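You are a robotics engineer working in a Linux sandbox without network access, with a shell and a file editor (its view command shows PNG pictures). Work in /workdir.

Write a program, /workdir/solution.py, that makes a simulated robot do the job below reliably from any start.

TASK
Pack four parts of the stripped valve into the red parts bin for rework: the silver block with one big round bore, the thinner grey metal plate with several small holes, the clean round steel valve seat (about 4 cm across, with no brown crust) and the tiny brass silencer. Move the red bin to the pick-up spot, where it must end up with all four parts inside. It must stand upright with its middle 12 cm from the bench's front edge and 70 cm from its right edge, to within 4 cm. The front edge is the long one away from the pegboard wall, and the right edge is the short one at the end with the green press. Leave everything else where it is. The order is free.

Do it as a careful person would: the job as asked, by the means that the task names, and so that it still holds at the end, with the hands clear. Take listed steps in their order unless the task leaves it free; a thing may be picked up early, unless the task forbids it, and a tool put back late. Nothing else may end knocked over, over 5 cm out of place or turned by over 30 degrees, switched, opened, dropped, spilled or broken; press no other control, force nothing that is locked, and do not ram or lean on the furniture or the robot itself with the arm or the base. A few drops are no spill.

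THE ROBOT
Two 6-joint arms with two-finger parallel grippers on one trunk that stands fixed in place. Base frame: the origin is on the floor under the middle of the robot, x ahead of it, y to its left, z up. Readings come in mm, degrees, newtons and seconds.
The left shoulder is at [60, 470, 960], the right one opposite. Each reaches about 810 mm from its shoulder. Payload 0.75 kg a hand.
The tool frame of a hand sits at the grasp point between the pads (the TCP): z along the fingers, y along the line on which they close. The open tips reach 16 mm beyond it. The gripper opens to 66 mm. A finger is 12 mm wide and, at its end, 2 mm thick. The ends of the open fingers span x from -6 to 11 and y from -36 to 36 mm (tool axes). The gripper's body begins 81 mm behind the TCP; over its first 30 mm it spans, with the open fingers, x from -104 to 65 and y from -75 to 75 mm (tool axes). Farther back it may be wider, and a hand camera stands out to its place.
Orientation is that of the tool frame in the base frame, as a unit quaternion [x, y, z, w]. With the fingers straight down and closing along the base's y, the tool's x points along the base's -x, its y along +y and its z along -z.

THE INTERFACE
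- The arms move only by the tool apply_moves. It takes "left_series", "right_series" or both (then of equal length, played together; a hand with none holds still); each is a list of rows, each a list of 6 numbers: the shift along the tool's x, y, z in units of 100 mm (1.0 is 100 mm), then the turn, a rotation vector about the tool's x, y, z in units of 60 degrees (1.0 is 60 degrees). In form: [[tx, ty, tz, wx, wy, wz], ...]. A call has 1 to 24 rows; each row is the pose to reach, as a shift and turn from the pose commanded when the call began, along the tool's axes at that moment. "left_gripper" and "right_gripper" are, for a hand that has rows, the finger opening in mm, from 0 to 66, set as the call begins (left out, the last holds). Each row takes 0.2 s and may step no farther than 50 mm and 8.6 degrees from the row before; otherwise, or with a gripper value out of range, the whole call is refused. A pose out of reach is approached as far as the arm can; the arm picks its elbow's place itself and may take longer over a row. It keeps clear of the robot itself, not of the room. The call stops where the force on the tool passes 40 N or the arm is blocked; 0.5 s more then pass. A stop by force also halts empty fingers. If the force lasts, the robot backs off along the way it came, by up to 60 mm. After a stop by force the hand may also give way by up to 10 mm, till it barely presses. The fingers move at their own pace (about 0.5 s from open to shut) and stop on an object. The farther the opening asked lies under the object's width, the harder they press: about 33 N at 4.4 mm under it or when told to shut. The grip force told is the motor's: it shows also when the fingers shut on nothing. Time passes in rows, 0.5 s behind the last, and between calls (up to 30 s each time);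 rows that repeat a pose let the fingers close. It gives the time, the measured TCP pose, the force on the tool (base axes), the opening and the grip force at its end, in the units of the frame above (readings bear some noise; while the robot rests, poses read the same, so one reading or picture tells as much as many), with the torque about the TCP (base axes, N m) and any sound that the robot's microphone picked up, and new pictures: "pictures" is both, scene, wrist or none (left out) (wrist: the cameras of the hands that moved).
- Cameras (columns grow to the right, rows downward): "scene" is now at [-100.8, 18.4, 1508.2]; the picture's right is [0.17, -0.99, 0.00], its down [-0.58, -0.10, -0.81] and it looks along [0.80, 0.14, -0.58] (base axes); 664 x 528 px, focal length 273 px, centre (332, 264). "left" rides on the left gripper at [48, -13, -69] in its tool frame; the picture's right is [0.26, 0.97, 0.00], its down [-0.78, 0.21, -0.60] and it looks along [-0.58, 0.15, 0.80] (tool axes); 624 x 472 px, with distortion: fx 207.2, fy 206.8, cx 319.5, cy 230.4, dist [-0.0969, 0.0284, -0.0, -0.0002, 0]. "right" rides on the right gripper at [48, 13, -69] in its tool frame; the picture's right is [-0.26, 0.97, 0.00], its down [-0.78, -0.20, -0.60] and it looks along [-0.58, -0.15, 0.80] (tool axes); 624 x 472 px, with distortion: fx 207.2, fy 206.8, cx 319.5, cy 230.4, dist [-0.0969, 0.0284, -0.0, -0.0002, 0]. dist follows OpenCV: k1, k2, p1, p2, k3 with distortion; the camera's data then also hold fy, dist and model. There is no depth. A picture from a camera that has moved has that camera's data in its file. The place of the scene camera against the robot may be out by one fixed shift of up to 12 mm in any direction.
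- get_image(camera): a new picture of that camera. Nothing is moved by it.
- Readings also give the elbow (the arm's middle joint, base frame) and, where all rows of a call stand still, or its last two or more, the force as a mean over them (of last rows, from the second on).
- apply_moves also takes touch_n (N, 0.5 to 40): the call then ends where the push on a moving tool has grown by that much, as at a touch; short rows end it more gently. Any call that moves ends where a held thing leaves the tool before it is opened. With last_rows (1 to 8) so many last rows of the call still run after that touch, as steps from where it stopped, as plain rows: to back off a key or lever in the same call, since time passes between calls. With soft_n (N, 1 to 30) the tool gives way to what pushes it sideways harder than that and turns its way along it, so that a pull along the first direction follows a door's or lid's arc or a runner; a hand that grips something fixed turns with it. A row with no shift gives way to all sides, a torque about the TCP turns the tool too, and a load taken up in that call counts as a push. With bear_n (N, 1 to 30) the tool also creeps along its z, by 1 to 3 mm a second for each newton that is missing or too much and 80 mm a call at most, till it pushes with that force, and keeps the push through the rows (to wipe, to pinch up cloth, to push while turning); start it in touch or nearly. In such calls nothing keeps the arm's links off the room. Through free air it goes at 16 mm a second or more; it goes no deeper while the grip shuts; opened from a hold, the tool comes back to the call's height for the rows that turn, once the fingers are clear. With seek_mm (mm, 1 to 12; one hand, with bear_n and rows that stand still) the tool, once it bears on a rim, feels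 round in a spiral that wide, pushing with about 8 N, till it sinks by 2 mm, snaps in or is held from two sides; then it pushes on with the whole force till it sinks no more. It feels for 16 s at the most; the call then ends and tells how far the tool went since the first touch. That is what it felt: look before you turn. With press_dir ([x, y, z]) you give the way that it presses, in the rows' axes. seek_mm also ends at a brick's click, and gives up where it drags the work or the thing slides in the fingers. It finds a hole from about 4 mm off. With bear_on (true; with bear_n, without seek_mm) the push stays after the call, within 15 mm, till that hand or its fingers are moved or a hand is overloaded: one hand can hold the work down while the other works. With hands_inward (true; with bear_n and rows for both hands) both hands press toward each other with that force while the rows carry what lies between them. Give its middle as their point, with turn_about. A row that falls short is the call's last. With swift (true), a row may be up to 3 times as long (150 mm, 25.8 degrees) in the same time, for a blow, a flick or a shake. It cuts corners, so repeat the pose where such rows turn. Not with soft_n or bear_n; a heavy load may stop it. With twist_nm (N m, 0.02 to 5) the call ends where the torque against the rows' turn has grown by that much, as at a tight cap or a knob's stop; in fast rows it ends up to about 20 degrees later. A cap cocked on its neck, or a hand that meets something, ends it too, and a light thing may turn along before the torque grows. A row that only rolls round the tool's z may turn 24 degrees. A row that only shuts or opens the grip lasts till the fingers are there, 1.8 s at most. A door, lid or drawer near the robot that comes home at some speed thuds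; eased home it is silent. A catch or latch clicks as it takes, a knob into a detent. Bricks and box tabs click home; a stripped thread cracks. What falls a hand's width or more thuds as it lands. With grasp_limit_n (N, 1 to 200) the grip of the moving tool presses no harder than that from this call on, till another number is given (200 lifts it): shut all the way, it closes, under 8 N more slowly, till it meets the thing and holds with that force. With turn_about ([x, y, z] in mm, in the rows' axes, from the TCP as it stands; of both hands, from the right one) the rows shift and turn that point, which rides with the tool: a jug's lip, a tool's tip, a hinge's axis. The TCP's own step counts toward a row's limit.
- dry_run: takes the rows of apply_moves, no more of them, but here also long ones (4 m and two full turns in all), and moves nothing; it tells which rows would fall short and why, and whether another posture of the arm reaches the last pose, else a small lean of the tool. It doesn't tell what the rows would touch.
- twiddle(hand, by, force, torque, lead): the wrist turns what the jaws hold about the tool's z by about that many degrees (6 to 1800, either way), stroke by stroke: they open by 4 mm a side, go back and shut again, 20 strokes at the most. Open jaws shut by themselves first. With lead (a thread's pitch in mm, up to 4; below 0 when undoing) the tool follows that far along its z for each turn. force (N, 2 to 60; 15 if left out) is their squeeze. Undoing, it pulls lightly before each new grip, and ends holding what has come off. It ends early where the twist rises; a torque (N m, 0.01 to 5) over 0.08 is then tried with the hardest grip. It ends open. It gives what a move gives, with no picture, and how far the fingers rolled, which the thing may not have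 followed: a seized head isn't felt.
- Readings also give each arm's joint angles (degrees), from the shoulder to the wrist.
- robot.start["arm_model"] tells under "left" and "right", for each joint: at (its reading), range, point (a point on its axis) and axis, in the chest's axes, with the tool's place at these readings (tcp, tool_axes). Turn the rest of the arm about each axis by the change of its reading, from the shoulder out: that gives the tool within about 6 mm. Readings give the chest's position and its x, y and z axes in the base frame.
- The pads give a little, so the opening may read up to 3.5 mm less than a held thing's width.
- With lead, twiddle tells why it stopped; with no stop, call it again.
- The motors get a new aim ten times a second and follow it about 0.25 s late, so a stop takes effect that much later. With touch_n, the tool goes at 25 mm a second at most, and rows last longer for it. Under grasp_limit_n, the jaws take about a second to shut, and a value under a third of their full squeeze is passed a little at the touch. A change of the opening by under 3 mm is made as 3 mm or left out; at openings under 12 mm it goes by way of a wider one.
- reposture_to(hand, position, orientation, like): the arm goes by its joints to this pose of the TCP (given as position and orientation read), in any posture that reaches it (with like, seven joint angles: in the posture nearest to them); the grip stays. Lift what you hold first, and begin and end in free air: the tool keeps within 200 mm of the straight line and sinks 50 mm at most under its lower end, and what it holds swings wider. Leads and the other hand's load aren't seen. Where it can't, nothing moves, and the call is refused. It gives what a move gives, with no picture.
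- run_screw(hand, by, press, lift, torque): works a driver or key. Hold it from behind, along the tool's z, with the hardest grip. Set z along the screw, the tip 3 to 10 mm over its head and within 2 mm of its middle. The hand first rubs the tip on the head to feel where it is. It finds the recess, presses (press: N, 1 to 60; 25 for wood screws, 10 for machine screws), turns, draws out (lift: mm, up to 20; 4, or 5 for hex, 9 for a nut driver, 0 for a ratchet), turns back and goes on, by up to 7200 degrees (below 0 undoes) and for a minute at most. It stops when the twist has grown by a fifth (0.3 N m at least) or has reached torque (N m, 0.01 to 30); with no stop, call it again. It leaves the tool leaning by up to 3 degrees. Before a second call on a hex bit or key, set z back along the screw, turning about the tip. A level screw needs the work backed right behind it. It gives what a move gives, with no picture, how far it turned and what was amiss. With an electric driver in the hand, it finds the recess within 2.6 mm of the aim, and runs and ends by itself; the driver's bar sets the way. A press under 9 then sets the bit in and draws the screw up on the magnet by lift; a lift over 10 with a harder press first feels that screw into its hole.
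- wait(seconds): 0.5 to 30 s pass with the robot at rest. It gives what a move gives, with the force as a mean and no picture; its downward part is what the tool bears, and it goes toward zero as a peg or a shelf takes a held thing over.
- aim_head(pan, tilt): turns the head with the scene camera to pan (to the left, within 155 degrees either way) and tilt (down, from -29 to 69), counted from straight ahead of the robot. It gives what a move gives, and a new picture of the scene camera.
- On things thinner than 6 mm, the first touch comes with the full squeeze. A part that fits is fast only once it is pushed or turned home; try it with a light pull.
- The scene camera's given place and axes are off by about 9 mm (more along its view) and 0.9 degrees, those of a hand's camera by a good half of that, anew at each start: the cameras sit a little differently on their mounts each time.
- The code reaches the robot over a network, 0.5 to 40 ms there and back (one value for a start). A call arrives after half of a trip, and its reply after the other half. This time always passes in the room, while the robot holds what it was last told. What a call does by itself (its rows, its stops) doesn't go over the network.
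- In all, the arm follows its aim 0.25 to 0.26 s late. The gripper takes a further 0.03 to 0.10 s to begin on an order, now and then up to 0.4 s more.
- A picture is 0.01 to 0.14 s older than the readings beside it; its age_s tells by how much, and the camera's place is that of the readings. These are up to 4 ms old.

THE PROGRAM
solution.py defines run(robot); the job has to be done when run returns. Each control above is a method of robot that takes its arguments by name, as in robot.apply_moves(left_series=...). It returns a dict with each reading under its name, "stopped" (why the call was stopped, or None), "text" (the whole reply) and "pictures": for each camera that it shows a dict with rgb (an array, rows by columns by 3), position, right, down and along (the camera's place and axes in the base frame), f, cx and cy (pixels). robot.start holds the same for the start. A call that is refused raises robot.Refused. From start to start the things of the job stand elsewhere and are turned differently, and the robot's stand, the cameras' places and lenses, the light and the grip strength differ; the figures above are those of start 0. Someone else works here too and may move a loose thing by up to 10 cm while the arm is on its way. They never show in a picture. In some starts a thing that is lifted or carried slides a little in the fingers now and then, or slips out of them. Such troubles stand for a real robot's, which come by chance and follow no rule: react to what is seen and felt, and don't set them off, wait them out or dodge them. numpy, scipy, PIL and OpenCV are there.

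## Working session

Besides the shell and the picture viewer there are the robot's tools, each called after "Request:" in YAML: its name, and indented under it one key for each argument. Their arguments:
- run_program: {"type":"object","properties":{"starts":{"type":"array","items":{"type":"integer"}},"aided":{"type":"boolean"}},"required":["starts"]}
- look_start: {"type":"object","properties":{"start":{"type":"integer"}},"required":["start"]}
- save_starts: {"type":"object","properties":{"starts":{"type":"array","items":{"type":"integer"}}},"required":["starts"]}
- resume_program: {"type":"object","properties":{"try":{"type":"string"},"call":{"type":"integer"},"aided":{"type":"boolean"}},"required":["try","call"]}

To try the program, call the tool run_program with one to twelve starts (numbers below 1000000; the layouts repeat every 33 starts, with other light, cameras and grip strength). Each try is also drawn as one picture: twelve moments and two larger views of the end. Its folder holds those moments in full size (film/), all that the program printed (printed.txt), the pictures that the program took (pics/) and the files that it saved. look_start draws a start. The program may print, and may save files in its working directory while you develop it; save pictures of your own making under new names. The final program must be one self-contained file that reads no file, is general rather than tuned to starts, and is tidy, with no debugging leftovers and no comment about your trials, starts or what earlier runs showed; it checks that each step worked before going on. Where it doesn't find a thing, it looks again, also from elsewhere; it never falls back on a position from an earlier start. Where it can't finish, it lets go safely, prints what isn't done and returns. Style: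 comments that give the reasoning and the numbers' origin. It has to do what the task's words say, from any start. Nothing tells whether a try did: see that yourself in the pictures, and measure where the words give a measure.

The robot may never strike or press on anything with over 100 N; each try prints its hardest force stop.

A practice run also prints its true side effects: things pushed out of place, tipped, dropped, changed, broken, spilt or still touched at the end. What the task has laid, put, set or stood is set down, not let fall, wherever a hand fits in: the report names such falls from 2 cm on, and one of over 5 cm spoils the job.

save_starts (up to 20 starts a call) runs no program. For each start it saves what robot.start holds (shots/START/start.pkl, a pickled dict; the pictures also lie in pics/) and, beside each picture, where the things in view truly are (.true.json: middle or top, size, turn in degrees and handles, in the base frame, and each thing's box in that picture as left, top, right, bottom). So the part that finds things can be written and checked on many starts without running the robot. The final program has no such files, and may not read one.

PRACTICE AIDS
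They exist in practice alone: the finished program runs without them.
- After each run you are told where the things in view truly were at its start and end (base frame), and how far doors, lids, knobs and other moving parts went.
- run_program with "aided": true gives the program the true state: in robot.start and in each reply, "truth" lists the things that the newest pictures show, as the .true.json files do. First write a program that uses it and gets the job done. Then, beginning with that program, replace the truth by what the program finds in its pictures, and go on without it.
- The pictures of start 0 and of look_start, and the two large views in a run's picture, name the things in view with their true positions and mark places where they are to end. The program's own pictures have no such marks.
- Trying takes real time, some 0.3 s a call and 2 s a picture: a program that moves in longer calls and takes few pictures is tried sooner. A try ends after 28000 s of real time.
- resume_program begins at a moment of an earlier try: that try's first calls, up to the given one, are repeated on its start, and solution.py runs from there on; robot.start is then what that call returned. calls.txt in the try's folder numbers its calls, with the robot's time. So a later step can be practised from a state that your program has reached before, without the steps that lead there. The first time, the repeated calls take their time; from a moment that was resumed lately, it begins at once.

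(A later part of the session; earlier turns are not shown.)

```bash
cd /workdir; cat > tools_list.py <<'E'
import json,pickle,numpy as np
for s in range(33):
    th={}
    for c in ['scene','left','right']:
        for t in json.load(open(f'shots/{s}/pics/000_{c}.true.json'))['things']:
            th[t['name']+('_top' if 'top' in t else '')]=t
    d=pickle.load(open(f'shots/{s}/start.pkl','rb'))
    print('---',s, 'L',d['left_position'],'R',d['right_position'],d['head pan, tilt'],d['chest position'], d['pictures']['scene']['f'],d['pictures']['left']['f'])
    for k,t in th.items():
        if k in('vice jaw','vice screw bar','coil tester switch','rework bin_top','dust cap'): continue
        print('   ',k,t.get('centre',t.get('top')),t.get('size'),t.get('yaw'),t.get('tilt'))
E
python3 tools_list.py
```

```text
--- 0 L [245.5, 665.2, 1139.9] R [274.3, -94.1, 1145.9] [9.8, 35.8] [0.2, 0.2, 959.9] 272.7 207.2
    valve seat [551.0, 241.0, 899.0] [36.0, 36.0, 39.0] -76.0 0
    cylinder block [322.0, 112.0, 894.0] [38.0, 60.0, 29.0] -176.0 0
    manifold plate [363.0, 372.0, 888.0] [38.0, 61.0, 17.0] 155.0 1
    rework bin [424.0, -71.0, 920.0] [125.0, 170.0, 80.0] -3.0 0
    workbench top_top [630.0, 150.0, 880.0] [2000.0, 600.0] -90.0 None
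    dispensing valve body [604.0, -155.0, 916.0] [38.0, 61.0, 71.0] -86.0 0
    solenoid coil [590.0, 625.0, 895.0] [30.0, 22.0, 30.0] -80.0 0
--- 1 L [274.6, 94.4, 1145.1] R [309.9, -172.4, 1146.3] [4.1, 57.0] [-0.0, 0.2, 959.9] 326.2 207.2
    valve seat [467.0, 209.0, 899.0] [36.0, 36.0, 39.0] 124.0 0
    cylinder block [382.0, 53.0, 894.0] [38.0, 60.0, 29.0] 39.0 0
    manifold plate [408.0, 156.0, 888.0] [38.0, 61.0, 17.0] 174.0 1
    rework bin [377.0, -85.0, 920.0] [125.0, 170.0, 80.0] 111.0 0
    workbench top_top [580.0, 50.0, 880.0] [2000.0, 600.0] -90.0 None
    dispensing valve body [649.0, -260.0, 916.0] [38.0, 61.0, 71.0] -97.0 0
    gland nut [603.0, 164.0, 891.0] None None None
    coil connector [609.0, 187.0, 891.0] [36.0, 22.0, 38.0] -88.0 90
    hex key [545.0, -420.0, 881.0] [66.0, 23.0, 3.0] -85.0 0
    measure button [565.0, 355.0, 918.0] None None None
--- 2 L [308.0, 175.7, 1146.0] R [281.2, -74.2, 1145.4] [4.6, 55.3] [0.1, 0.0, 960.0] 334.9 207.2
    valve seat [456.0, 121.0, 899.0] [36.0, 36.0, 39.0] -92.0 0
    brass silencer [454.0, -130.0, 886.0] [9.0, 10.0, 11.0] 18.0 0
    cylinder block [304.0, 171.0, 894.0] [38.0, 60.0, 29.0] 173.0 0
    manifold plate [391.0, 348.0, 888.0] [38.0, 61.0, 17.0] 163.0 1
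    rework bin [393.0, -7.0, 920.0] [125.0, 170.0, 80.0] 6.0 0
    workbench top_top [580.0, 100.0, 880.0] [2000.0, 600.0] -90.0 None
    dispensing valve body [554.0, -205.0, 916.0] [38.0, 61.0, 71.0] -86.0 0
    gland nut [603.0, 214.0, 891.0] None None None
    coil connector [609.0, 237.0, 891.0] [36.0, 22.0, 38.0] -88.0 90
    grease brush [600.0, 335.0, 883.0] [150.0, 8.0, 7.0] 2.0 0
    solenoid valve [665.0, 233.0, 891.0] [57.0, 22.0, 84.0] -88.0 90
--- 3 L [267.9, 112.4, 1146.5] R [266.1, -115.1, 1146.1] [-3.3, 37.9] [0.1, 0.1, 960.0] 311.9 207.2
    valve seat [464.0, 106.0, 899.0] [36.0, 36.0, 39.0] 93.0 0
    cylinder block [503.0, 164.0, 894.0] [38.0, 60.0, 29.0] 93.0 0
    manifold plate [452.0, 305.0, 888.0] [38.0, 61.0, 17.0] 10.0 1
    rework bin [486.0, -3.0, 920.0] [125.0, 170.0, 80.0] -97.0 0
    workbench top_top [630.0, 100.0, 880.0] [2000.0, 600.0] -90.0 None
    dispensing valve body [604.0, -205.0, 916.0] [38.0, 61.0, 71.0] -86.0 0
--- 4 L [300.0, 189.2, 1146.7] R [279.7, -78.7, 1146.0] [-0.3, 41.4] [0.1, -0.1, 959.9] 256.8 207.2
    valve seat [415.0, 159.0, 899.0] [36.0, 36.0, 39.0] 110.0 0
    brass silencer [396.0, -168.0, 886.0] [9.0, 10.0, 11.0] -88.0 0
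    cylinder block [274.0, 257.0, 894.0] [38.0, 60.0, 29.0] 46.0 0
    manifold plate [436.0, 305.0, 888.0] [38.0, 61.0, 17.0] 43.0 1
    rework bin [291.0, -41.0, 920.0] [125.0, 170.0, 80.0] -18.0 0
    workbench top_top [530.0, 150.0, 880.0] [2000.0, 600.0] -90.0 None
    dispensing valve body [599.0, -160.0, 916.0] [38.0, 61.0, 71.0] -97.0 0
    gland nut [553.0, 264.0, 891.0] None None None
    coil connector [559.0, 287.0, 891.0] [36.0, 22.0, 38.0] -88.0 90
    measure button [515.0, 455.0, 918.0] None None None
    solenoid valve [615.0, 283.0, 891.0] [57.0, 22.0, 84.0] -88.0 90
    grease brush [550.0, 385.0, 883.0] [150.0, 8.0, 7.0] 2.0 0
--- 5 L [271.0, 104.5, 1146.3] R [280.7, -74.0, 1145.9] [8.8, 52.3] [0.1, -0.1, 960.0] 293.8 207.2
    valve seat [415.0, 171.0, 899.0] [36.0, 36.0, 39.0] -9.0 0
    brass silencer [356.0, -247.0, 886.0] [9.0, 10.0, 11.0] 6.0 0
    cylinder block [355.0, 131.0, 894.0] [38.0, 60.0, 29.0] 166.0 0
    manifold plate [284.0, 303.0, 888.0] [38.0, 61.0, 17.0] 115.0 1
    rework bin [336.0, -3.0, 920.0] [125.0, 170.0, 80.0] 97.0 0
    workbench top_top [530.0, 100.0, 880.0] [2000.0, 600.0] -90.0 None
    dispensing valve body [599.0, -210.0, 916.0] [38.0, 61.0, 71.0] -97.0 0
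    gland nut [553.0, 214.0, 891.0] None None None
    coil connector [559.0, 237.0, 891.0] [36.0, 22.0, 38.0] -88.0 90
    piston [631.0, 121.0, 894.0] [28.0, 28.0, 18.0] 96.0 91
    solenoid valve [615.0, 233.0, 891.0] [57.0, 22.0, 84.0] -88.0 90
    grease brush [550.0, 335.0, 883.0] [150.0, 8.0, 7.0] 2.0 0
--- 6 L [282.1, 70.1, 1145.4] R [301.1, -187.1, 1146.8] [-6.2, 45.5] [-0.1, -0.0, 960.1] 247.5 207.2
    valve seat [426.0, 71.0, 899.0] [36.0, 36.0, 39.0] -155.0 0
    cylinder block [299.0, 56.0, 894.0] [38.0, 60.0, 29.0] -84.0 0
    manifold plate [362.0, 300.0, 888.0] [38.0, 61.0, 17.0] -27.0 1
    rework bin [426.0, -63.0, 920.0] [125.0, 170.0, 80.0] 96.0 0
    workbench top_top [580.0, 50.0, 880.0] [2000.0, 600.0] -90.0 None
    dispensing valve body [649.0, -260.0, 916.0] [38.0, 61.0, 71.0] -97.0 0
    gland nut [603.0, 164.0, 891.0] None None None
    coil connector [609.0, 187.0, 891.0] [36.0, 22.0, 38.0] -88.0 90
--- 7 L [264.4, 120.2, 1145.8] R [301.1, -186.7, 1147.4] [-1.1, 53.8] [-0.0, 0.0, 960.1] 255.8 207.2
    valve seat [377.0, 91.0, 899.0] [36.0, 36.0, 39.0] 159.0 0
    cylinder block [376.0, 170.0, 894.0] [38.0, 60.0, 29.0] -29.0 0
    manifold plate [459.0, 175.0, 888.0] [38.0, 61.0, 17.0] 163.0 1
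    rework bin [371.0, -71.0, 920.0] [125.0, 170.0, 80.0] -40.0 0
    workbench top_top [580.0, 50.0, 880.0] [2000.0, 600.0] -90.0 None
    dispensing valve body [649.0, -260.0, 916.0] [38.0, 61.0, 71.0] -97.0 0
    gland nut [603.0, 164.0, 891.0] None None None
    coil connector [609.0, 187.0, 891.0] [36.0, 22.0, 38.0] -88.0 90
--- 8 L [281.6, 68.7, 1145.8] R [308.2, -174.2, 1146.7] [-15.8, 54.1] [-0.0, 0.1, 959.9] 318.4 207.2
    valve seat [422.0, 49.0, 899.0] [36.0, 36.0, 39.0] -167.0 0
    cylinder block [255.0, 167.0, 894.0] [38.0, 60.0, 29.0] -30.0 0
    manifold plate [368.0, 165.0, 888.0] [38.0, 61.0, 17.0] 11.0 1
    rework bin [326.0, -168.0, 920.0] [125.0, 170.0, 80.0] 160.0 0
    workbench top_top [530.0, 50.0, 880.0] [2000.0, 600.0] -90.0 None
    dispensing valve body [599.0, -260.0, 916.0] [38.0, 61.0, 71.0] -97.0 0
    gland nut [553.0, 164.0, 891.0] None None None
    coil connector [559.0, 187.0, 891.0] [36.0, 22.0, 38.0] -88.0 90
    hex key [495.0, -420.0, 881.0] [66.0, 23.0, 3.0] -85.0 0
    solenoid valve [615.0, 183.0, 891.0] [57.0, 22.0, 84.0] -88.0 90
    grease brush [550.0, 285.0, 883.0] [150.0, 8.0, 7.0] 2.0 0
    piston [631.0, 71.0, 894.0] [28.0, 28.0, 18.0] 96.0 91
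--- 9 L [305.5, 180.5, 1147.2] R [267.7, -112.5, 1145.8] [0.2, 54.2] [0.1, 0.1, 960.0] 250.5 207.2
    valve seat [491.0, 166.0, 899.0] [36.0, 36.0, 39.0] 16.0 0
    cylinder block [341.0, 114.0, 894.0] [38.0, 60.0, 29.0] -97.0 0
    manifold plate [401.0, 227.0, 888.0] [38.0, 61.0, 17.0] -145.0 1
    rework bin [379.0, 0.0, 920.0] [125.0, 170.0, 80.0] -82.0 0
    workbench top_top [580.0, 100.0, 880.0] [2000.0, 600.0] -90.0 None
    dispensing valve body [554.0, -205.0, 916.0] [38.0, 61.0, 71.0] -86.0 0
    gland nut [603.0, 214.0, 891.0] None None None
    coil connector [609.0, 237.0, 891.0] [36.0, 22.0, 38.0] -88.0 90
    grease brush [600.0, 335.0, 883.0] [150.0, 8.0, 7.0] 2.0 0
    solenoid valve [665.0, 233.0, 891.0] [57.0, 22.0, 84.0] -88.0 90
--- 10 L [278.9, 81.7, 1145.8] R [273.1, -98.9, 1146.1] [1.3, 45.8] [0.1, 0.1, 960.0] 278.9 207.2
    valve seat [450.0, 150.0, 899.0] [36.0, 36.0, 39.0] -149.0 0
    cylinder block [229.0, 149.0, 894.0] [38.0, 60.0, 29.0] -175.0 0
    manifold plate [424.0, 215.0, 888.0] [38.0, 61.0, 17.0] 83.0 1
    rework bin [350.0, -70.0, 920.0] [125.0, 170.0, 80.0] 77.0 0
    workbench top_top [530.0, 100.0, 880.0] [2000.0, 600.0] -90.0 None
    dispensing valve body [599.0, -210.0, 916.0] [38.0, 61.0, 71.0] -97.0 0
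    gland nut [553.0, 214.0, 891.0] None None None
    coil connector [559.0, 237.0, 891.0] [36.0, 22.0, 38.0] -88.0 90
    piston [631.0, 121.0, 894.0] [28.0, 28.0, 18.0] 96.0 91
    hex key [495.0, -370.0, 881.0] [66.0, 23.0, 3.0] -85.0 0
    solenoid valve [615.0, 233.0, 891.0] [57.0, 22.0, 84.0] -88.0 90
--- 11 L [291.9, 201.9, 1147.4] R [300.3, -470.2, 1158.7] [9.6, 44.7] [-0.2, -0.1, 960.1] 291.3 207.2
    valve seat [418.0, 77.0, 899.0] [36.0, 36.0, 39.0] -61.0 0
    brass silencer [392.0, -156.0, 886.0] [9.0, 10.0, 11.0] -113.0 0
    cylinder block [410.0, 280.0, 894.0] [38.0, 60.0, 29.0] -134.0 0
    manifold plate [295.0, 320.0, 888.0] [38.0, 61.0, 17.0] -78.0 1
    rework bin [270.0, 1.0, 920.0] [125.0, 170.0, 80.0] -79.0 0
    workbench top_top [530.0, 150.0, 880.0] [2000.0, 600.0] -90.0 None
    blue rag [329.0, -543.0, 881.0] None None None
    cross screwdriver [505.0, -520.0, 895.0] [204.0, 34.0, 31.0] 86.0 0
    hex key [495.0, -320.0, 881.0] [66.0, 23.0, 3.0] -85.0 0
    test record slip [275.0, -716.0, 881.0] None None None
    gland nut [553.0, 264.0, 891.0] None None None
    bronze bush [495.0, -680.0, 912.0] None None None
    coil connector [559.0, 287.0, 891.0] [36.0, 22.0, 38.0] -88.0 90
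    stem guide block [495.0, -680.0, 895.0] [50.0, 44.0, 30.0] -82.0 0
    ink pad [385.0, -745.0, 886.0] [90.0, 60.0, 12.0] -88.0 0
--- 12 L [244.4, 665.3, 1142.0] R [273.2, -98.9, 1146.4] [12.0, 43.4] [-0.1, 0.1, 959.9] 256.0 207.2
    valve seat [512.0, 277.0, 899.0] [36.0, 36.0, 39.0] 79.0 0
    cylinder block [317.0, 274.0, 894.0] [38.0, 60.0, 29.0] -57.0 0
    manifold plate [381.0, 121.0, 888.0] [38.0, 61.0, 17.0] -41.0 1
    rework bin [439.0, -47.0, 920.0] [125.0, 170.0, 80.0] -95.0 0
    workbench top_top [580.0, 100.0, 880.0] [2000.0, 600.0] -90.0 None
    parts scale tare button [529.0, 705.0, 899.0] None None None
    dispensing valve body [554.0, -205.0, 916.0] [38.0, 61.0, 71.0] -86.0 0
    solenoid coil [595.0, 580.0, 895.0] [30.0, 22.0, 30.0] -98.0 0
--- 13 L [250.9, 660.2, 1139.7] R [274.2, -95.6, 1145.4] [-4.4, 51.5] [0.0, 0.2, 959.9] 312.2 207.2
    valve seat [536.0, 259.0, 899.0] [36.0, 36.0, 39.0] -165.0 0
    cylinder block [478.0, 184.0, 894.0] [38.0, 60.0, 29.0] -168.0 0
    manifold plate [310.0, 265.0, 888.0] [38.0, 61.0, 17.0] 16.0 1
    rework bin [364.0, -40.0, 920.0] [125.0, 170.0, 80.0] 158.0 0
    workbench top_top [580.0, 100.0, 880.0] [2000.0, 600.0] -90.0 None
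    parts scale tare button [529.0, 705.0, 899.0] None None None
    solenoid coil [595.0, 580.0, 895.0] [30.0, 22.0, 30.0] -98.0 0
    dispensing valve body [554.0, -205.0, 916.0] [38.0, 61.0, 71.0] -86.0 0
--- 14 L [262.3, 123.9, 1146.2] R [273.8, -96.7, 1146.6] [1.8, 47.5] [0.1, -0.0, 959.9] 317.1 207.2
    valve seat [420.0, 142.0, 899.0] [36.0, 36.0, 39.0] 118.0 0
    brass silencer [382.0, -178.0, 886.0] [9.0, 10.0, 11.0] -151.0 0
    cylinder block [359.0, 233.0, 894.0] [38.0, 60.0, 29.0] -161.0 0
    manifold plate [461.0, 342.0, 888.0] [38.0, 61.0, 17.0] 109.0 1
    rework bin [398.0, -51.0, 920.0] [125.0, 170.0, 80.0] -35.0 0
    workbench top_top [630.0, 100.0, 880.0] [2000.0, 600.0] -90.0 None
    dispensing valve body [604.0, -205.0, 916.0] [38.0, 61.0, 71.0] -86.0 0
--- 15 L [273.2, 97.2, 1145.6] R [262.5, -123.2, 1146.5] [1.4, 60.9] [-0.1, -0.0, 959.9] 265.5 207.2
    valve seat [492.0, 132.0, 899.0] [36.0, 36.0, 39.0] -60.0 0
    cylinder block [413.0, 86.0, 894.0] [38.0, 60.0, 29.0] 123.0 0
    manifold plate [435.0, 240.0, 888.0] [38.0, 61.0, 17.0] -86.0 1
    rework bin [336.0, -55.0, 920.0] [125.0, 170.0, 80.0] -101.0 0
    workbench top_top [580.0, 50.0, 880.0] [2000.0, 600.0] -90.0 None
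    dispensing valve body [554.0, -255.0, 916.0] [38.0, 61.0, 71.0] -86.0 0
    gland nut [603.0, 164.0, 891.0] None None None
    coil connector [609.0, 187.0, 891.0] [36.0, 22.0, 38.0] -88.0 90
--- 16 L [300.8, 188.1, 1146.8] R [300.0, -470.9, 1158.2] [1.5, 54.0] [-0.1, -0.2, 960.1] 267.7 207.2
    valve seat [504.0, 254.0, 899.0] [36.0, 36.0, 39.0] 78.0 0
    brass silencer [325.0, -153.0, 886.0] [9.0, 10.0, 11.0] -72.0 0
    cylinder block [434.0, 204.0, 894.0] [38.0, 60.0, 29.0] -100.0 0
    manifold plate [449.0, 330.0, 888.0] [38.0, 61.0, 17.0] -151.0 1
    rework bin [319.0, -13.0, 920.0] [125.0, 170.0, 80.0] 3.0 0
    workbench top_top [580.0, 100.0, 880.0] [2000.0, 600.0] -90.0 None
    blue rag [379.0, -593.0, 881.0] None None None
    hex key [545.0, -370.0, 881.0] [66.0, 23.0, 3.0] -85.0 0
    cross screwdriver [555.0, -570.0, 895.0] [204.0, 34.0, 31.0] 86.0 0
    gland nut [603.0, 214.0, 891.0] None None None
    coil connector [609.0, 237.0, 891.0] [36.0, 22.0, 38.0] -88.0 90
    test record slip [325.0, -766.0, 881.0] None None None
    grease brush [600.0, 335.0, 883.0] [150.0, 8.0, 7.0] 2.0 0
    solenoid valve [665.0, 233.0, 891.0] [57.0, 22.0, 84.0] -88.0 90
--- 17 L [244.4, 666.6, 1138.7] R [270.6, -105.2, 1146.1] [-1.8, 38.3] [0.1, 0.1, 959.8] 272.0 207.2
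    valve seat [499.0, 112.0, 899.0] [36.0, 36.0, 39.0] 53.0 0
    cylinder block [420.0, 149.0, 894.0] [38.0, 60.0, 29.0] -168.0 0
    manifold plate [351.0, 281.0, 888.0] [38.0, 61.0, 17.0] 135.0 1
    rework bin [367.0, -7.0, 920.0] [125.0, 170.0, 80.0] -171.0 0
    workbench top_top [580.0, 100.0, 880.0] [2000.0, 600.0] -90.0 None
    parts scale tare button [529.0, 705.0, 899.0] None None None
    dispensing valve body [554.0, -205.0, 916.0] [38.0, 61.0, 71.0] -86.0 0
    solenoid coil [595.0, 580.0, 895.0] [30.0, 22.0, 30.0] -98.0 0
--- 18 L [310.1, 171.6, 1146.6] R [277.9, -84.6, 1146.7] [-3.1, 45.7] [-0.1, 0.2, 959.8] 331.2 207.2
    valve seat [553.0, 220.0, 899.0] [36.0, 36.0, 39.0] -6.0 0
    cylinder block [474.0, 163.0, 894.0] [38.0, 60.0, 29.0] 176.0 0
    manifold plate [505.0, 346.0, 888.0] [38.0, 61.0, 17.0] -131.0 1
    rework bin [433.0, -1.0, 920.0] [125.0, 170.0, 80.0] -105.0 0
    workbench top_top [630.0, 100.0, 880.0] [2000.0, 600.0] -90.0 None
    dispensing valve body [604.0, -205.0, 916.0] [38.0, 61.0, 71.0] -86.0 0
    gland nut [653.0, 214.0, 891.0] None None None
    coil connector [659.0, 237.0, 891.0] [36.0, 22.0, 38.0] -88.0 90
--- 19 L [282.1, 70.4, 1144.7] R [308.5, -174.3, 1146.9] [-9.5, 60.5] [0.0, 0.0, 960.1] 256.5 207.2
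    valve seat [495.0, -5.0, 899.0] [36.0, 36.0, 39.0] -162.0 0
    brass silencer [466.0, -318.0, 886.0] [9.0, 10.0, 11.0] -81.0 0
    cylinder block [446.0, 133.0, 894.0] [38.0, 60.0, 29.0] 74.0 0
    manifold plate [423.0, 249.0, 888.0] [38.0, 61.0, 17.0] 94.0 1
    rework bin [354.0, -30.0, 920.0] [125.0, 170.0, 80.0] 87.0 0
    workbench top_top [580.0, 50.0, 880.0] [2000.0, 600.0] -90.0 None
    dispensing valve body [649.0, -260.0, 916.0] [38.0, 61.0, 71.0] -97.0 0
    gland nut [603.0, 164.0, 891.0] None None None
    coil connector [609.0, 187.0, 891.0] [36.0, 22.0, 38.0] -88.0 90
--- 20 L [300.2, 470.4, 1157.9] R [306.1, -178.5, 1147.5] [-17.0, 56.5] [0.3, -0.1, 960.0] 247.5 207.2
    valve seat [453.0, 154.0, 899.0] [36.0, 36.0, 39.0] -162.0 0
    cylinder block [389.0, 81.0, 894.0] [38.0, 60.0, 29.0] 33.0 0
    manifold plate [445.0, 226.0, 888.0] [38.0, 61.0, 17.0] 10.0 1
    rework bin [377.0, -177.0, 920.0] [125.0, 170.0, 80.0] -58.0 0
    workbench top_top [580.0, 50.0, 880.0] [2000.0, 600.0] -90.0 None
    dispensing valve body [649.0, -260.0, 916.0] [38.0, 61.0, 71.0] -97.0 0
    solenoid coil [650.0, 520.0, 895.0] [30.0, 22.0, 30.0] -86.0 0
    parts scale tare button [529.0, 655.0, 899.0] None None None
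    coil tester [585.0, 394.0, 902.0] [131.0, 90.0, 45.0] -90.0 0
--- 21 L [279.7, 79.8, 1145.5] R [267.9, -110.6, 1167.4] [-3.5, 50.1] [-0.1, 0.0, 960.1] 318.8 207.2
    valve seat [396.0, 163.0, 899.0] [36.0, 36.0, 39.0] 96.0 0
    brass silencer [399.0, -238.0, 886.0] [9.0, 10.0, 11.0] 4.0 0
    cylinder block [319.0, 189.0, 894.0] [38.0, 60.0, 29.0] -90.0 0
    manifold plate [458.0, 147.0, 888.0] [38.0, 61.0, 17.0] 172.0 1
    rework bin [378.0, -37.0, 920.0] [125.0, 170.0, 80.0] -4.0 0
    workbench top_top [530.0, 100.0, 880.0] [2000.0, 600.0] -90.0 None
    dispensing valve body [599.0, -210.0, 916.0] [38.0, 61.0, 71.0] -97.0 0
    gland nut [553.0, 214.0, 891.0] None None None
    coil connector [560.0, 237.0, 891.0] [36.0, 22.0, 38.0] -88.0 90
    piston [631.0, 121.0, 894.0] [28.0, 28.0, 18.0] 96.0 90
    solenoid valve [615.0, 233.0, 891.0] [57.0, 22.0, 84.0] -88.0 90
    hex key [495.0, -370.0, 881.0] [66.0, 23.0, 3.0] -85.0 0
--- 22 L [281.0, 75.7, 1145.4] R [296.4, -194.2, 1147.5] [-16.6, 52.7] [0.0, 0.0, 960.0] 252.8 207.2
    valve seat [493.0, 76.0, 899.0] [36.0, 36.0, 39.0] 106.0 0
    cylinder block [300.0, 122.0, 894.0] [38.0, 60.0, 29.0] 26.0 0
    manifold plate [427.0, 211.0, 888.0] [38.0, 61.0, 17.0] 57.0 1
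    rework bin [409.0, -106.0, 920.0] [125.0, 170.0, 80.0] -82.0 0
    workbench top_top [580.0, 50.0, 880.0] [2000.0, 600.0] -90.0 None
    dispensing valve body [649.0, -260.0, 916.0] [38.0, 61.0, 71.0] -97.0 0
    gland nut [603.0, 164.0, 891.0] None None None
    hex key [545.0, -420.0, 881.0] [66.0, 23.0, 3.0] -85.0 0
    coil connector [609.0, 187.0, 891.0] [36.0, 22.0, 38.0] -88.0 90
--- 23 L [300.2, 470.6, 1158.5] R [271.1, -228.2, 1147.7] [-6.1, 46.0] [-0.2, -0.1, 960.0] 277.6 207.2
    valve seat [425.0, -12.0, 899.0] [36.0, 36.0, 39.0] 85.0 0
    cylinder block [393.0, 178.0, 894.0] [38.0, 60.0, 29.0] -145.0 0
    manifold plate [303.0, 193.0, 888.0] [38.0, 61.0, 17.0] -45.0 1
    rework bin [307.0, -186.0, 920.0] [125.0, 170.0, 80.0] -5.0 0
    workbench top_top [580.0, 0.0, 880.0] [2000.0, 600.0] -90.0 None
    solenoid coil [650.0, 470.0, 895.0] [30.0, 22.0, 30.0] -86.0 0
    parts scale tare button [529.0, 605.0, 899.0] None None None
    dispensing valve body [554.0, -305.0, 916.0] [38.0, 61.0, 71.0] -86.0 0
    coil tester [585.0, 344.0, 902.0] [131.0, 90.0, 45.0] -90.0 0
--- 24 L [268.8, 110.7, 1146.3] R [266.8, -114.1, 1146.5] [6.3, 49.3] [-0.1, 0.1, 959.9] 330.9 207.2
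    valve seat [423.0, 186.0, 899.0] [36.0, 36.0, 39.0] -41.0 0
    cylinder block [463.0, 46.0, 894.0] [38.0, 60.0, 29.0] -94.0 0
    manifold plate [407.0, 283.0, 888.0] [38.0, 61.0, 17.0] 41.0 1
    rework bin [339.0, -122.0, 920.0] [125.0, 170.0, 80.0] -100.0 0
    workbench top_top [580.0, 50.0, 880.0] [2000.0, 600.0] -90.0 None
    dispensing valve body [554.0, -255.0, 916.0] [38.0, 61.0, 71.0] -86.0 0
    gland nut [603.0, 164.0, 891.0] None None None
    coil connector [609.0, 187.0, 891.0] [36.0, 22.0, 38.0] -88.0 90
--- 25 L [287.5, 56.8, 1144.9] R [301.0, -187.0, 1147.0] [-11.5, 47.8] [-0.2, -0.1, 959.9] 270.3 207.2
    valve seat [508.0, 131.0, 899.0] [36.0, 36.0, 39.0] -168.0 0
    brass silencer [402.0, -291.0, 886.0] [9.0, 10.0, 11.0] -148.0 0
    cylinder block [287.0, 131.0, 894.0] [38.0, 60.0, 29.0] 71.0 0
    manifold plate [452.0, 237.0, 888.0] [38.0, 61.0, 17.0] 3.0 1
    rework bin [336.0, -100.0, 920.0] [125.0, 170.0, 80.0] -38.0 0
    workbench top_top [580.0, 100.0, 880.0] [2000.0, 600.0] -90.0 None
    dispensing valve body [649.0, -210.0, 916.0] [38.0, 61.0, 71.0] -97.0 0
    hex key [545.0, -370.0, 881.0] [66.0, 23.0, 3.0] -85.0 0
    gland nut [603.0, 214.0, 891.0] None None None
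    coil connector [609.0, 237.0, 891.0] [36.0, 22.0, 38.0] -88.0 90
--- 26 L [280.2, 76.9, 1145.7] R [257.3, -134.2, 1147.0] [4.3, 50.1] [-0.1, -0.1, 960.1] 261.0 207.2
    valve seat [489.0, 140.0, 899.0] [36.0, 36.0, 39.0] 105.0 0
    brass silencer [492.0, -275.0, 886.0] [9.0, 10.0, 11.0] 148.0 0
    cylinder block [363.0, 234.0, 894.0] [38.0, 60.0, 29.0] -32.0 0
    manifold plate [327.0, 139.0, 888.0] [38.0, 61.0, 17.0] -90.0 1
    rework bin [432.0, -27.0, 920.0] [125.0, 170.0, 80.0] 89.0 0
    workbench top_top [580.0, 50.0, 880.0] [2000.0, 600.0] -90.0 None
    dispensing valve body [554.0, -255.0, 916.0] [38.0, 61.0, 71.0] -86.0 0
    gland nut [603.0, 164.0, 891.0] None None None
    coil connector [609.0, 187.0, 891.0] [36.0, 22.0, 38.0] -88.0 90
--- 27 L [290.2, 204.7, 1147.2] R [300.2, -470.0, 1158.1] [1.8, 46.5] [-0.2, -0.2, 960.2] 258.4 207.2
    valve seat [488.0, 226.0, 899.0] [36.0, 36.0, 39.0] 122.0 0
    brass silencer [307.0, -137.0, 886.0] [9.0, 10.0, 11.0] -172.0 0
    cylinder block [409.0, 161.0, 894.0] [38.0, 60.0, 29.0] 46.0 0
    manifold plate [348.0, 397.0, 888.0] [38.0, 61.0, 17.0] 34.0 1
    rework bin [371.0, 13.0, 920.0] [125.0, 170.0, 80.0] 67.0 0
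    workbench top_top [580.0, 150.0, 880.0] [2000.0, 600.0] -90.0 None
    blue rag [379.0, -543.0, 881.0] None None None
    test record slip [325.0, -716.0, 881.0] None None None
    cross screwdriver [555.0, -520.0, 895.0] [204.0, 34.0, 31.0] 86.0 0
    hex key [545.0, -320.0, 881.0] [66.0, 23.0, 3.0] -85.0 0
    bronze bush [545.0, -680.0, 912.0] None None None
    gland nut [603.0, 264.0, 891.0] None None None
    ink pad [435.0, -745.0, 886.0] [90.0, 60.0, 12.0] -88.0 0
    coil connector [609.0, 287.0, 891.0] [36.0, 22.0, 38.0] -88.0 90
    stem guide block [545.0, -680.0, 895.0] [50.0, 44.0, 30.0] -82.0 0
--- 28 L [270.0, 106.4, 1146.9] R [279.6, -78.2, 1145.8] [0.1, 57.8] [0.0, 0.0, 959.9] 270.7 207.2
    valve seat [464.0, 147.0, 899.0] [36.0, 36.0, 39.0] -80.0 0
    cylinder block [337.0, 185.0, 894.0] [38.0, 60.0, 29.0] 58.0 0
    manifold plate [420.0, 361.0, 888.0] [38.0, 61.0, 17.0] -39.0 1
    rework bin [329.0, -111.0, 920.0] [125.0, 170.0, 80.0] -30.0 0
    workbench top_top [580.0, 100.0, 880.0] [2000.0, 600.0] -90.0 None
    dispensing valve body [554.0, -205.0, 916.0] [38.0, 61.0, 71.0] -86.0 0
    gland nut [603.0, 214.0, 891.0] None None None
    coil connector [609.0, 237.0, 891.0] [36.0, 22.0, 38.0] -88.0 90
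--- 29 L [267.7, 113.2, 1146.2] R [269.9, -106.2, 1145.7] [-2.3, 40.0] [0.1, 0.0, 960.1] 318.2 207.2
    valve seat [512.0, 81.0, 899.0] [36.0, 36.0, 39.0] -58.0 0
    cylinder block [364.0, 150.0, 894.0] [38.0, 60.0, 29.0] 52.0 0
    manifold plate [436.0, 238.0, 888.0] [38.0, 61.0, 17.0] 151.0 1
    rework bin [365.0, -11.0, 920.0] [125.0, 170.0, 80.0] -20.0 0
    workbench top_top [630.0, 100.0, 880.0] [2000.0, 600.0] -90.0 None
    dispensing valve body [604.0, -205.0, 916.0] [38.0, 61.0, 71.0] -86.0 0
--- 30 L [284.5, 211.5, 1147.2] R [274.4, -93.0, 1146.1] [-3.5, 43.7] [-0.1, -0.1, 960.1] 247.8 207.2
    valve seat [555.0, 192.0, 899.0] [36.0, 36.0, 39.0] -133.0 0
    cylinder block [367.0, 279.0, 894.0] [38.0, 60.0, 29.0] 126.0 0
    manifold plate [515.0, 296.0, 888.0] [38.0, 61.0, 17.0] -150.0 1
    rework bin [436.0, 67.0, 920.0] [125.0, 170.0, 80.0] 72.0 0
    workbench top_top [630.0, 150.0, 880.0] [2000.0, 600.0] -90.0 None
    dispensing valve body [604.0, -155.0, 916.0] [38.0, 61.0, 71.0] -86.0 0
--- 31 L [265.2, 117.3, 1146.5] R [275.8, -90.1, 1146.5] [10.6, 50.9] [-0.1, 0.1, 959.9] 274.7 207.2
    valve seat [374.0, 192.0, 899.0] [36.0, 36.0, 39.0] 104.0 0
    brass silencer [396.0, -242.0, 886.0] [9.0, 10.0, 11.0] 162.0 0
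    cylinder block [391.0, 135.0, 894.0] [38.0, 60.0, 29.0] -89.0 0
    manifold plate [317.0, 296.0, 888.0] [38.0, 61.0, 17.0] 156.0 1
    rework bin [345.0, -21.0, 920.0] [125.0, 170.0, 80.0] -110.0 0
    workbench top_top [580.0, 100.0, 880.0] [2000.0, 600.0] -90.0 None
    dispensing valve body [554.0, -205.0, 916.0] [38.0, 61.0, 71.0] -86.0 0
    gland nut [603.0, 214.0, 891.0] None None None
    coil connector [609.0, 237.0, 891.0] [36.0, 22.0, 38.0] -88.0 90
--- 32 L [265.3, 118.3, 1146.2] R [271.6, -102.4, 1146.4] [10.1, 44.2] [0.0, -0.1, 960.0] 320.7 207.2
    valve seat [373.0, 45.0, 899.0] [36.0, 36.0, 39.0] -12.0 0
    cylinder block [387.0, 166.0, 894.0] [38.0, 60.0, 29.0] -74.0 0
    manifold plate [404.0, 385.0, 888.0] [38.0, 61.0, 17.0] -26.0 1
    rework bin [369.0, -99.0, 920.0] [125.0, 170.0, 80.0] 16.0 0
    workbench top_top [580.0, 100.0, 880.0] [2000.0, 600.0] -90.0 None
    dispensing valve body [554.0, -205.0, 916.0] [38.0, 61.0, 71.0] -86.0 0
    gland nut [603.0, 214.0, 891.0] None None None
    coil connector [609.0, 237.0, 891.0] [36.0, 22.0, 38.0] -88.0 90
```

```bash
cd /workdir; mkdir -p v; python3 -c "
import cv2,numpy as np,pickle
for g in range(3):
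  ims=[]
  for s in range(g*4,g*4+4):
    d=pickle.load(open(f'shots/{s}/start.pkl','rb'))
    ims.append(cv2.resize(d['pictures']['scene']['rgb'][150:450,:,::-1],None,fx=1.5,fy=1.5,interpolation=cv2.INTER_CUBIC))
  cv2.imwrite(f'v/m{g}.png',np.vstack([np.hstack(ims[:2]),np.hstack(ims[2:])]))
d=pickle.load(open(f'shots/0/start.pkl','rb'))
cv2.imwrite('v/z0.png',cv2.resize(d['pictures']['scene']['rgb'][200:400,150:500,::-1],None,fx=4,fy=4,interpolation=cv2.INTER_CUBIC))
"
```

```text
(no output)
```

View /workdir/v/m0.png

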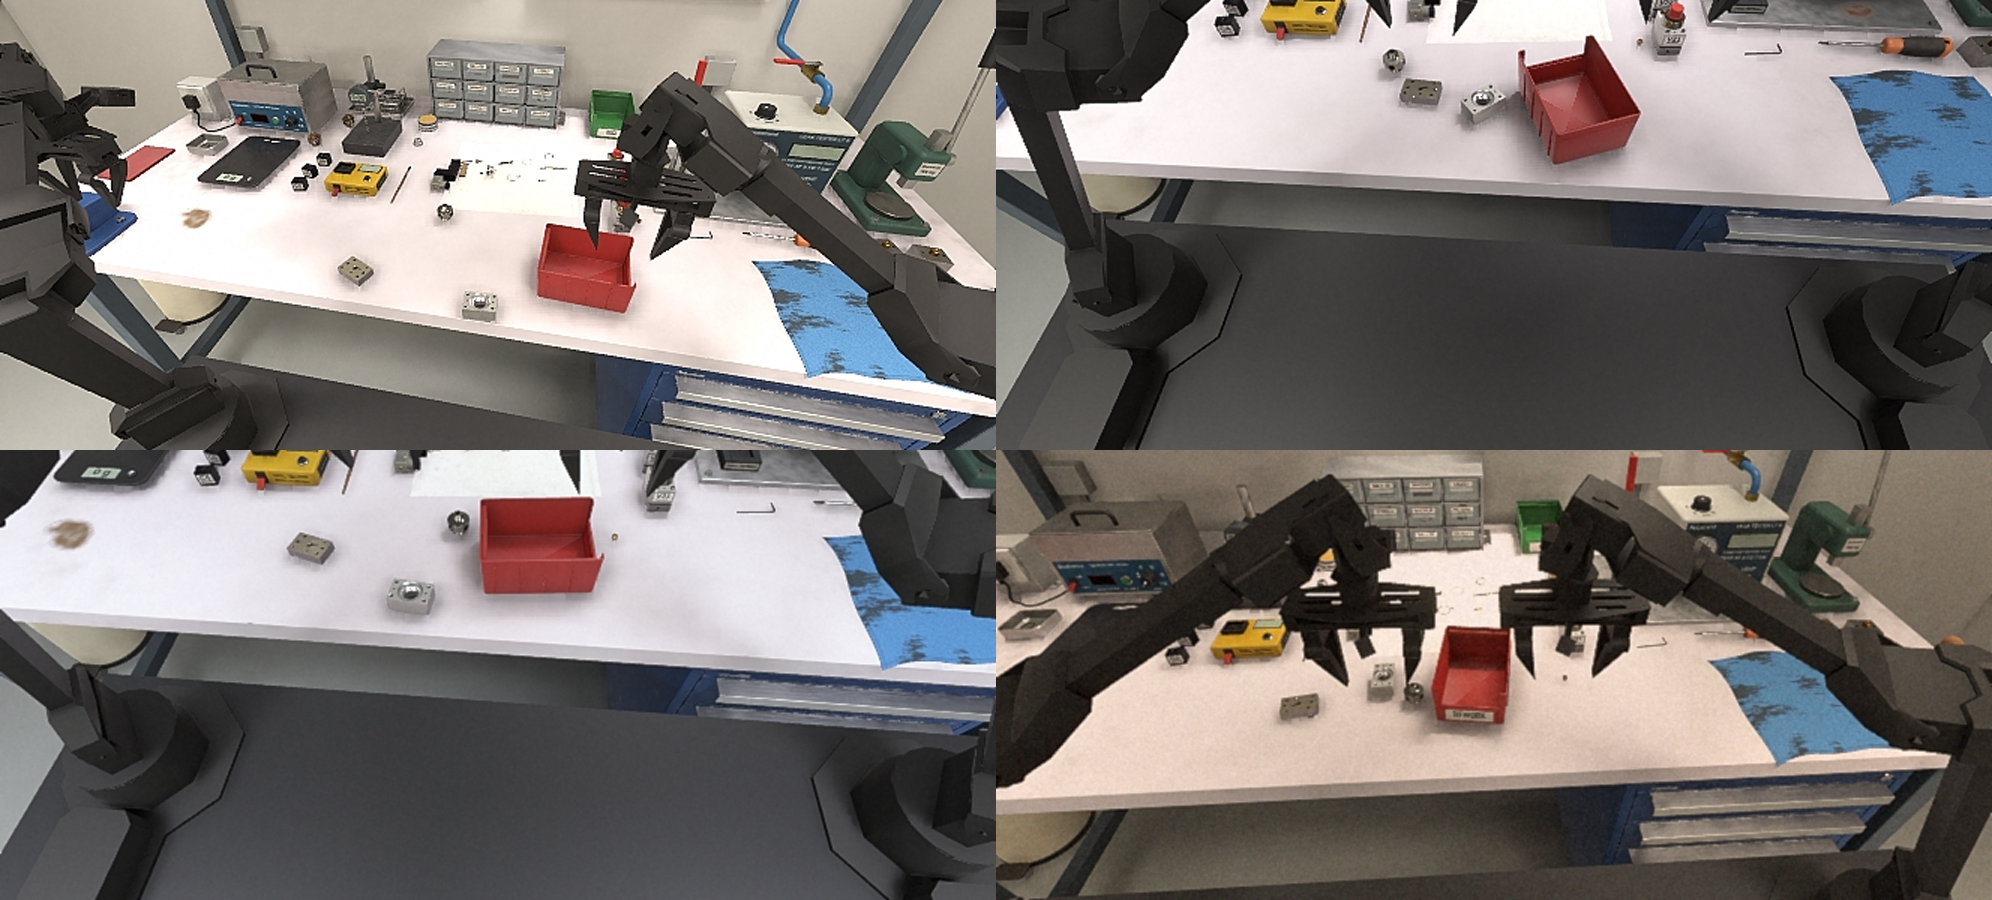

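View /workdir/v/z0.png

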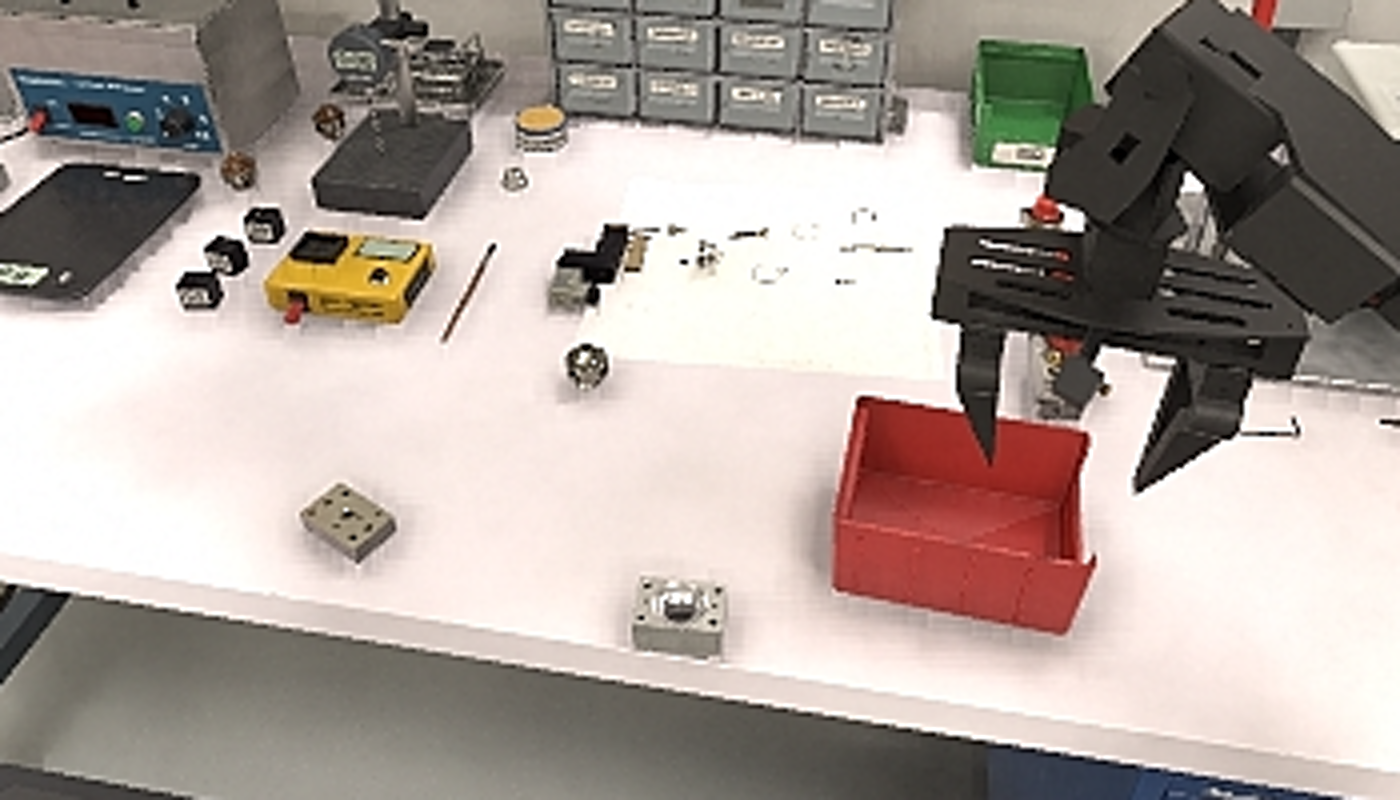

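```bash
cd /workdir; mkdir -p dev; cat > dev/lib0.py <<'E'
import numpy as np, pickle, cv2, time
from scipy.spatial.transform import Rotation as Rot
LOG=[]
def unit(v): v=np.asarray(v,float); return v/np.linalg.norm(v)
def down(yaw=0,lean=0,lean_dir=None):
    """tool pose: fingers down, camera looks along yaw"""
    R=Rot.from_euler('z',yaw,degrees=True).as_matrix()@np.diag([-1.,1,-1])
    d=np.radians(yaw if lean_dir is None else lean_dir)
    return Rot.from_rotvec(np.radians(lean)*np.array([np.sin(d),-np.cos(d),0])).as_matrix()@R
class B:
    def __init__(s,robot): s.r=robot; s.last=robot.start; s.log('start',robot.start)
    def log(s,tag,rep,**kw):
        LOG.append((tag,dict(rep),kw)); s.last=rep
        return rep
    def pose(s,h): return np.array(s.last[h+'_position']),Rot.from_quat(s.last[h+'_orientation']).as_matrix()
    def rows(s,h,p,R,step=40,n=None):
        p0,R0=s.pose(h); t=R0.T@(np.array(p)-p0); w=Rot.from_matrix(R0.T@R).as_rotvec(degrees=True)
        n=n or int(max(1,np.ceil(np.linalg.norm(t)/step),np.ceil(np.linalg.norm(w)/8)))
        return [list(np.r_[t/100,w/60]*(i+1)/n) for i in range(n)]
    def go(s,h,p,R,grip=None,pictures='none',step=40,tag='go',hold=0,**kw):
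        for k in range(4):
            rows=s.rows(h,p,R,step); more=len(rows)+hold>24
            a={h+'_series':rows[:24] if more else rows+[rows[-1]]*hold}
            if grip is not None: a[h+'_gripper']=grip
            rep=s.log(tag,s.r.apply_moves(pictures='none' if more else pictures,**a,**kw),hand=h,p=np.array(p),R=R)
            if not more: break
        p1,R1=s.pose(h)
        print(tag,h,'t',rep['t'],'aim',np.round(p,1),'err',np.round(p1-p,1),'rot',np.round(Rot.from_matrix(R1@R.T).as_rotvec(degrees=True),1),'F',rep[h+'_force'],'w',rep[h+'_grip_width'],rep['stopped'])
        return rep
    def head(s,pan,tilt,tag='head'): return s.log(tag,s.r.aim_head(pan=pan,tilt=tilt))
    def img(s,c,tag='img'):
        rep=s.r.get_image(camera=c); LOG.append((tag,dict(rep),{})); return rep
    def save(s): pickle.dump(LOG,open('log.pkl','wb'))
E
cat > dev/e1.py <<'E'
def run(robot):
    b=B(robot)
    try:
        r=b.go('left',[250,560,1120],down(0)); print(r['text']); print(r.keys())
        b.go('right',[250,-600,1120],down(-20))
        b.go('right',[250,-600,1120],down(-20))
        for pan,tilt in [(0,50),(-45,40),(45,40),(0,30),(0,68),(-70,45)]:
            r=b.head(pan,tilt)
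        print(r['text'])
        # gripper shape: right hand before the head camera, fingers level
        b.go('right',[330,-120,1100],down(30))
        b.go('left',[330,150,1080],down(-90,40),pictures='both')
        for yaw in [90,45,0,-45]:
            b.go('right',[330,-120,1100],down(yaw))
            r=b.img('left')
        print(r.keys(), r['text'])
        b.go('right',[330,-120,1100],down(90),grip=40,pictures='wrist',hold=3);b.img('left')
        b.go('right',[330,-120,1100],down(90),grip=0,pictures='wrist',hold=3);b.img('left')
        b.head(-15,45)
        r=robot.dry_run(right_series=[[0,0,1,0,0,0],[-4,0,1,0,0,0]]); print(r)
    finally: b.save()
E
cat dev/lib0.py dev/e1.py > solution.py
```

```text
(no output)
```

Request:
run_program:
  starts: [0]
  aided: true

```text
start 0: the program ran to its end; ended at 36 s after 25 calls; force stops 0; side effects: none; picture: runs/003_start0/film.png
truly, at the start (base frame, mm): valve seat middle [551.0, 241.0, 899.0], turned -76.0 degrees; rework bin top [424.0, -71.0, 884.0], turned -3.0 degrees; cylinder block middle [322.0, 112.0, 894.0], turned -176.0 degrees; manifold plate middle [363.0, 372.0, 888.0], turned 155.0 degrees; rework bin middle [424.0, -71.0, 920.0], turned -3.0 degrees; workbench top top [630.0, 150.0, 880.0], turned -90.0 degrees; dust cap middle [605.0, -155.0, 948.0], turned -86.0 degrees; vice jaw middle [310.0, 1010.0, 950.0], slid to 0.0 (shut 0.0, open 80.0); vice screw bar middle [235.0, 1010.0, 926.0], turned to 0.0 degrees (shut 0.0, open 200.0); dispensing valve body middle [604.0, -155.0, 916.0], turned -86.0 degrees; solenoid coil middle [590.0, 625.0, 895.0], turned -80.0 degrees; coil tester switch middle [578.0, 525.0, 892.0], turned to -25.0 degrees (shut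 -25.0, open 25.0)
truly, at the end (base frame, mm): valve seat middle [551.0, 241.0, 899.0], turned -76.0 degrees; rework bin top [424.0, -71.0, 884.0], turned -3.0 degrees; brass silencer middle [610.0, -197.0, 886.0], turned 133.0 degrees; cylinder block middle [322.0, 112.0, 894.0], turned -176.0 degrees; manifold plate middle [363.0, 372.0, 888.0], turned 155.0 degrees; rework bin middle [424.0, -71.0, 920.0], turned -3.0 degrees; workbench top top [630.0, 150.0, 880.0], turned -90.0 degrees; dust cap middle [605.0, -155.0, 948.0], turned -86.0 degrees; dispensing valve body middle [604.0, -155.0, 916.0], turned -86.0 degrees; hex key middle [595.0, -320.0, 881.0], turned -85.0 degrees; dust cap middle [700.0, -160.0, 948.0], turned -97.0 degrees; coil connector middle [659.0, 287.0, 891.0], turned -88.0 degrees; dispensing valve body middle [699.0, -160.0, 916.0], turned -97.0 degrees; piston middle [731.0, 171.0, 894.0], turned 96.0 degrees; coil spring middle [732.0, 162.0, 893.0], turned 96.0 degrees; solenoid valve middle [715.0, 283.0, 891.0], turned -88.0 degrees
truly, parts that move: vice jaw slides from 0 (shut) to 80 (open) mm: 0 at the start, 0 to 0 on the way, 0 at the end; vice screw bar turns from 0 (shut) to 200 (open) degrees: 0 at the start, 0 to 0 on the way, 0 at the end; coil tester switch turns from -25 (shut) to 25 (open) degrees: -25 at the start, -25 to -25 on the way, -25 at the end; bronze bush slides from 0 (shut) to 10 (open) mm: 0 at the start, 0 to 0 on the way, 0 at the end
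ees; no clear posture reaches the last pose from here)', 'right hand would fall short': 'row 2 (row 2: the arm is stretched; short by 265.0 mm and 0.0 degrees; no clear posture reaches the last pose from here)', 'truth': [{'name': 'valve seat', 'centre': [551.0, 241.0, 899.0], 'size': [36.0, 36.0, 39.0], 'yaw': -76.0, 'tilt': 0, 'foot_top_z': [880.0, 919.0]}, {'name': 'rework bin', 'top': [424.0, -71.0, 884.0], 'size': [111.0, 156.0], 'yaw': -3.0}, {'name': 'brass silencer', 'centre': [610.0, -197.0, 886.0], 'size': [9.0, 10.0, 11.0], 'yaw': 133.0, 'tilt': 0, 'foot_top_z': [880.0, 891.0]}, {'name': 'cylinder block', 'centre': [322.0, 112.0, 894.0], 'size': [38.0, 60.0, 29.0], 'yaw': -176.0, 'tilt': 0, 'foot_top_z': [880.0, 909.0]}, {'name': 'manifold plate', 'centre': [363.0, 372.0, 888.0], 'size': [38.0, 61.0, 17.0], 'yaw': 155.0, 'tilt': 1, 'foot_top_z': [879.0, 897.0]}, {'name': 'rework bin', 'centre': [424.0, -71.0, 920.0], 'size': [125.0, 170.0, 80.0], 'yaw': -3.0, 'tilt': 0, 'foot_top_z': [880.0, 960.0], 'handles': [[419.0, -153.0, 920.0]]}, {'name': 'workbench top', 'top': [630.0, 150.0, 880.0], 'size': [2000.0, 600.0], 'yaw': -90.0}, {'name': 'dust cap', 'centre': [605.0, -155.0, 948.0], 'size': [23.0, 23.0, 16.0], 'yaw': -86.0, 'tilt': 0, 'foot_top_z': [940.0, 956.0]}, {'name': 'dispensing valve body', 'centre': [604.0, -155.0, 916.0], 'size': [38.0, 61.0, 71.0], 'yaw': -86.0, 'tilt': 0, 'foot_top_z': [880.0, 951.0]}, {'name': 'hex key', 'centre': [595.0, -320.0, 881.0], 'size': [66.0, 23.0, 3.0], 'yaw': -85.0, 'tilt': 0, 'foot_top_z': [880.0, 883.0], 'handles': [[585.0, -314.0, 881.0]]}, {'name': 'dust cap', 'centre': [700.0, -160.0, 948.0], 'size': [23.0, 23.0, 16.0], 'yaw': -97.0, 'tilt': 0, 'foot_top_z': [940.0, 956.0]}, {'name': 'coil connector', 'centre':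 [659.0, 287.0, 891.0], 'size': [36.0, 22.0, 38.0], 'yaw': -88.0, 'tilt': 90, 'foot_top_z': [880.0, 902.0]}, {'name': 'dispensing valve body', 'centre': [699.0, -160.0, 916.0], 'size': [38.0, 61.0, 71.0], 'yaw': -97.0, 'tilt': 0, 'foot_top_z': [880.0, 951.0]}, {'name': 'piston', 'centre': [731.0, 171.0, 894.0], 'size': [28.0, 28.0, 18.0], 'yaw': 96.0, 'tilt': 91, 'foot_top_z': [880.0, 908.0]}, {'name': 'coil spring', 'centre': [732.0, 162.0, 893.0], 'size': [13.0, 13.0, 17.0], 'yaw': 96.0, 'tilt': 91, 'foot_top_z': [887.0, 900.0]}, {'name': 'solenoid valve', 'centre': [715.0, 283.0, 891.0], 'size': [57.0, 22.0, 84.0], 'yaw': -88.0, 'tilt': 90, 'foot_top_z': [880.0, 902.0]}], 'pictures': {}}
```

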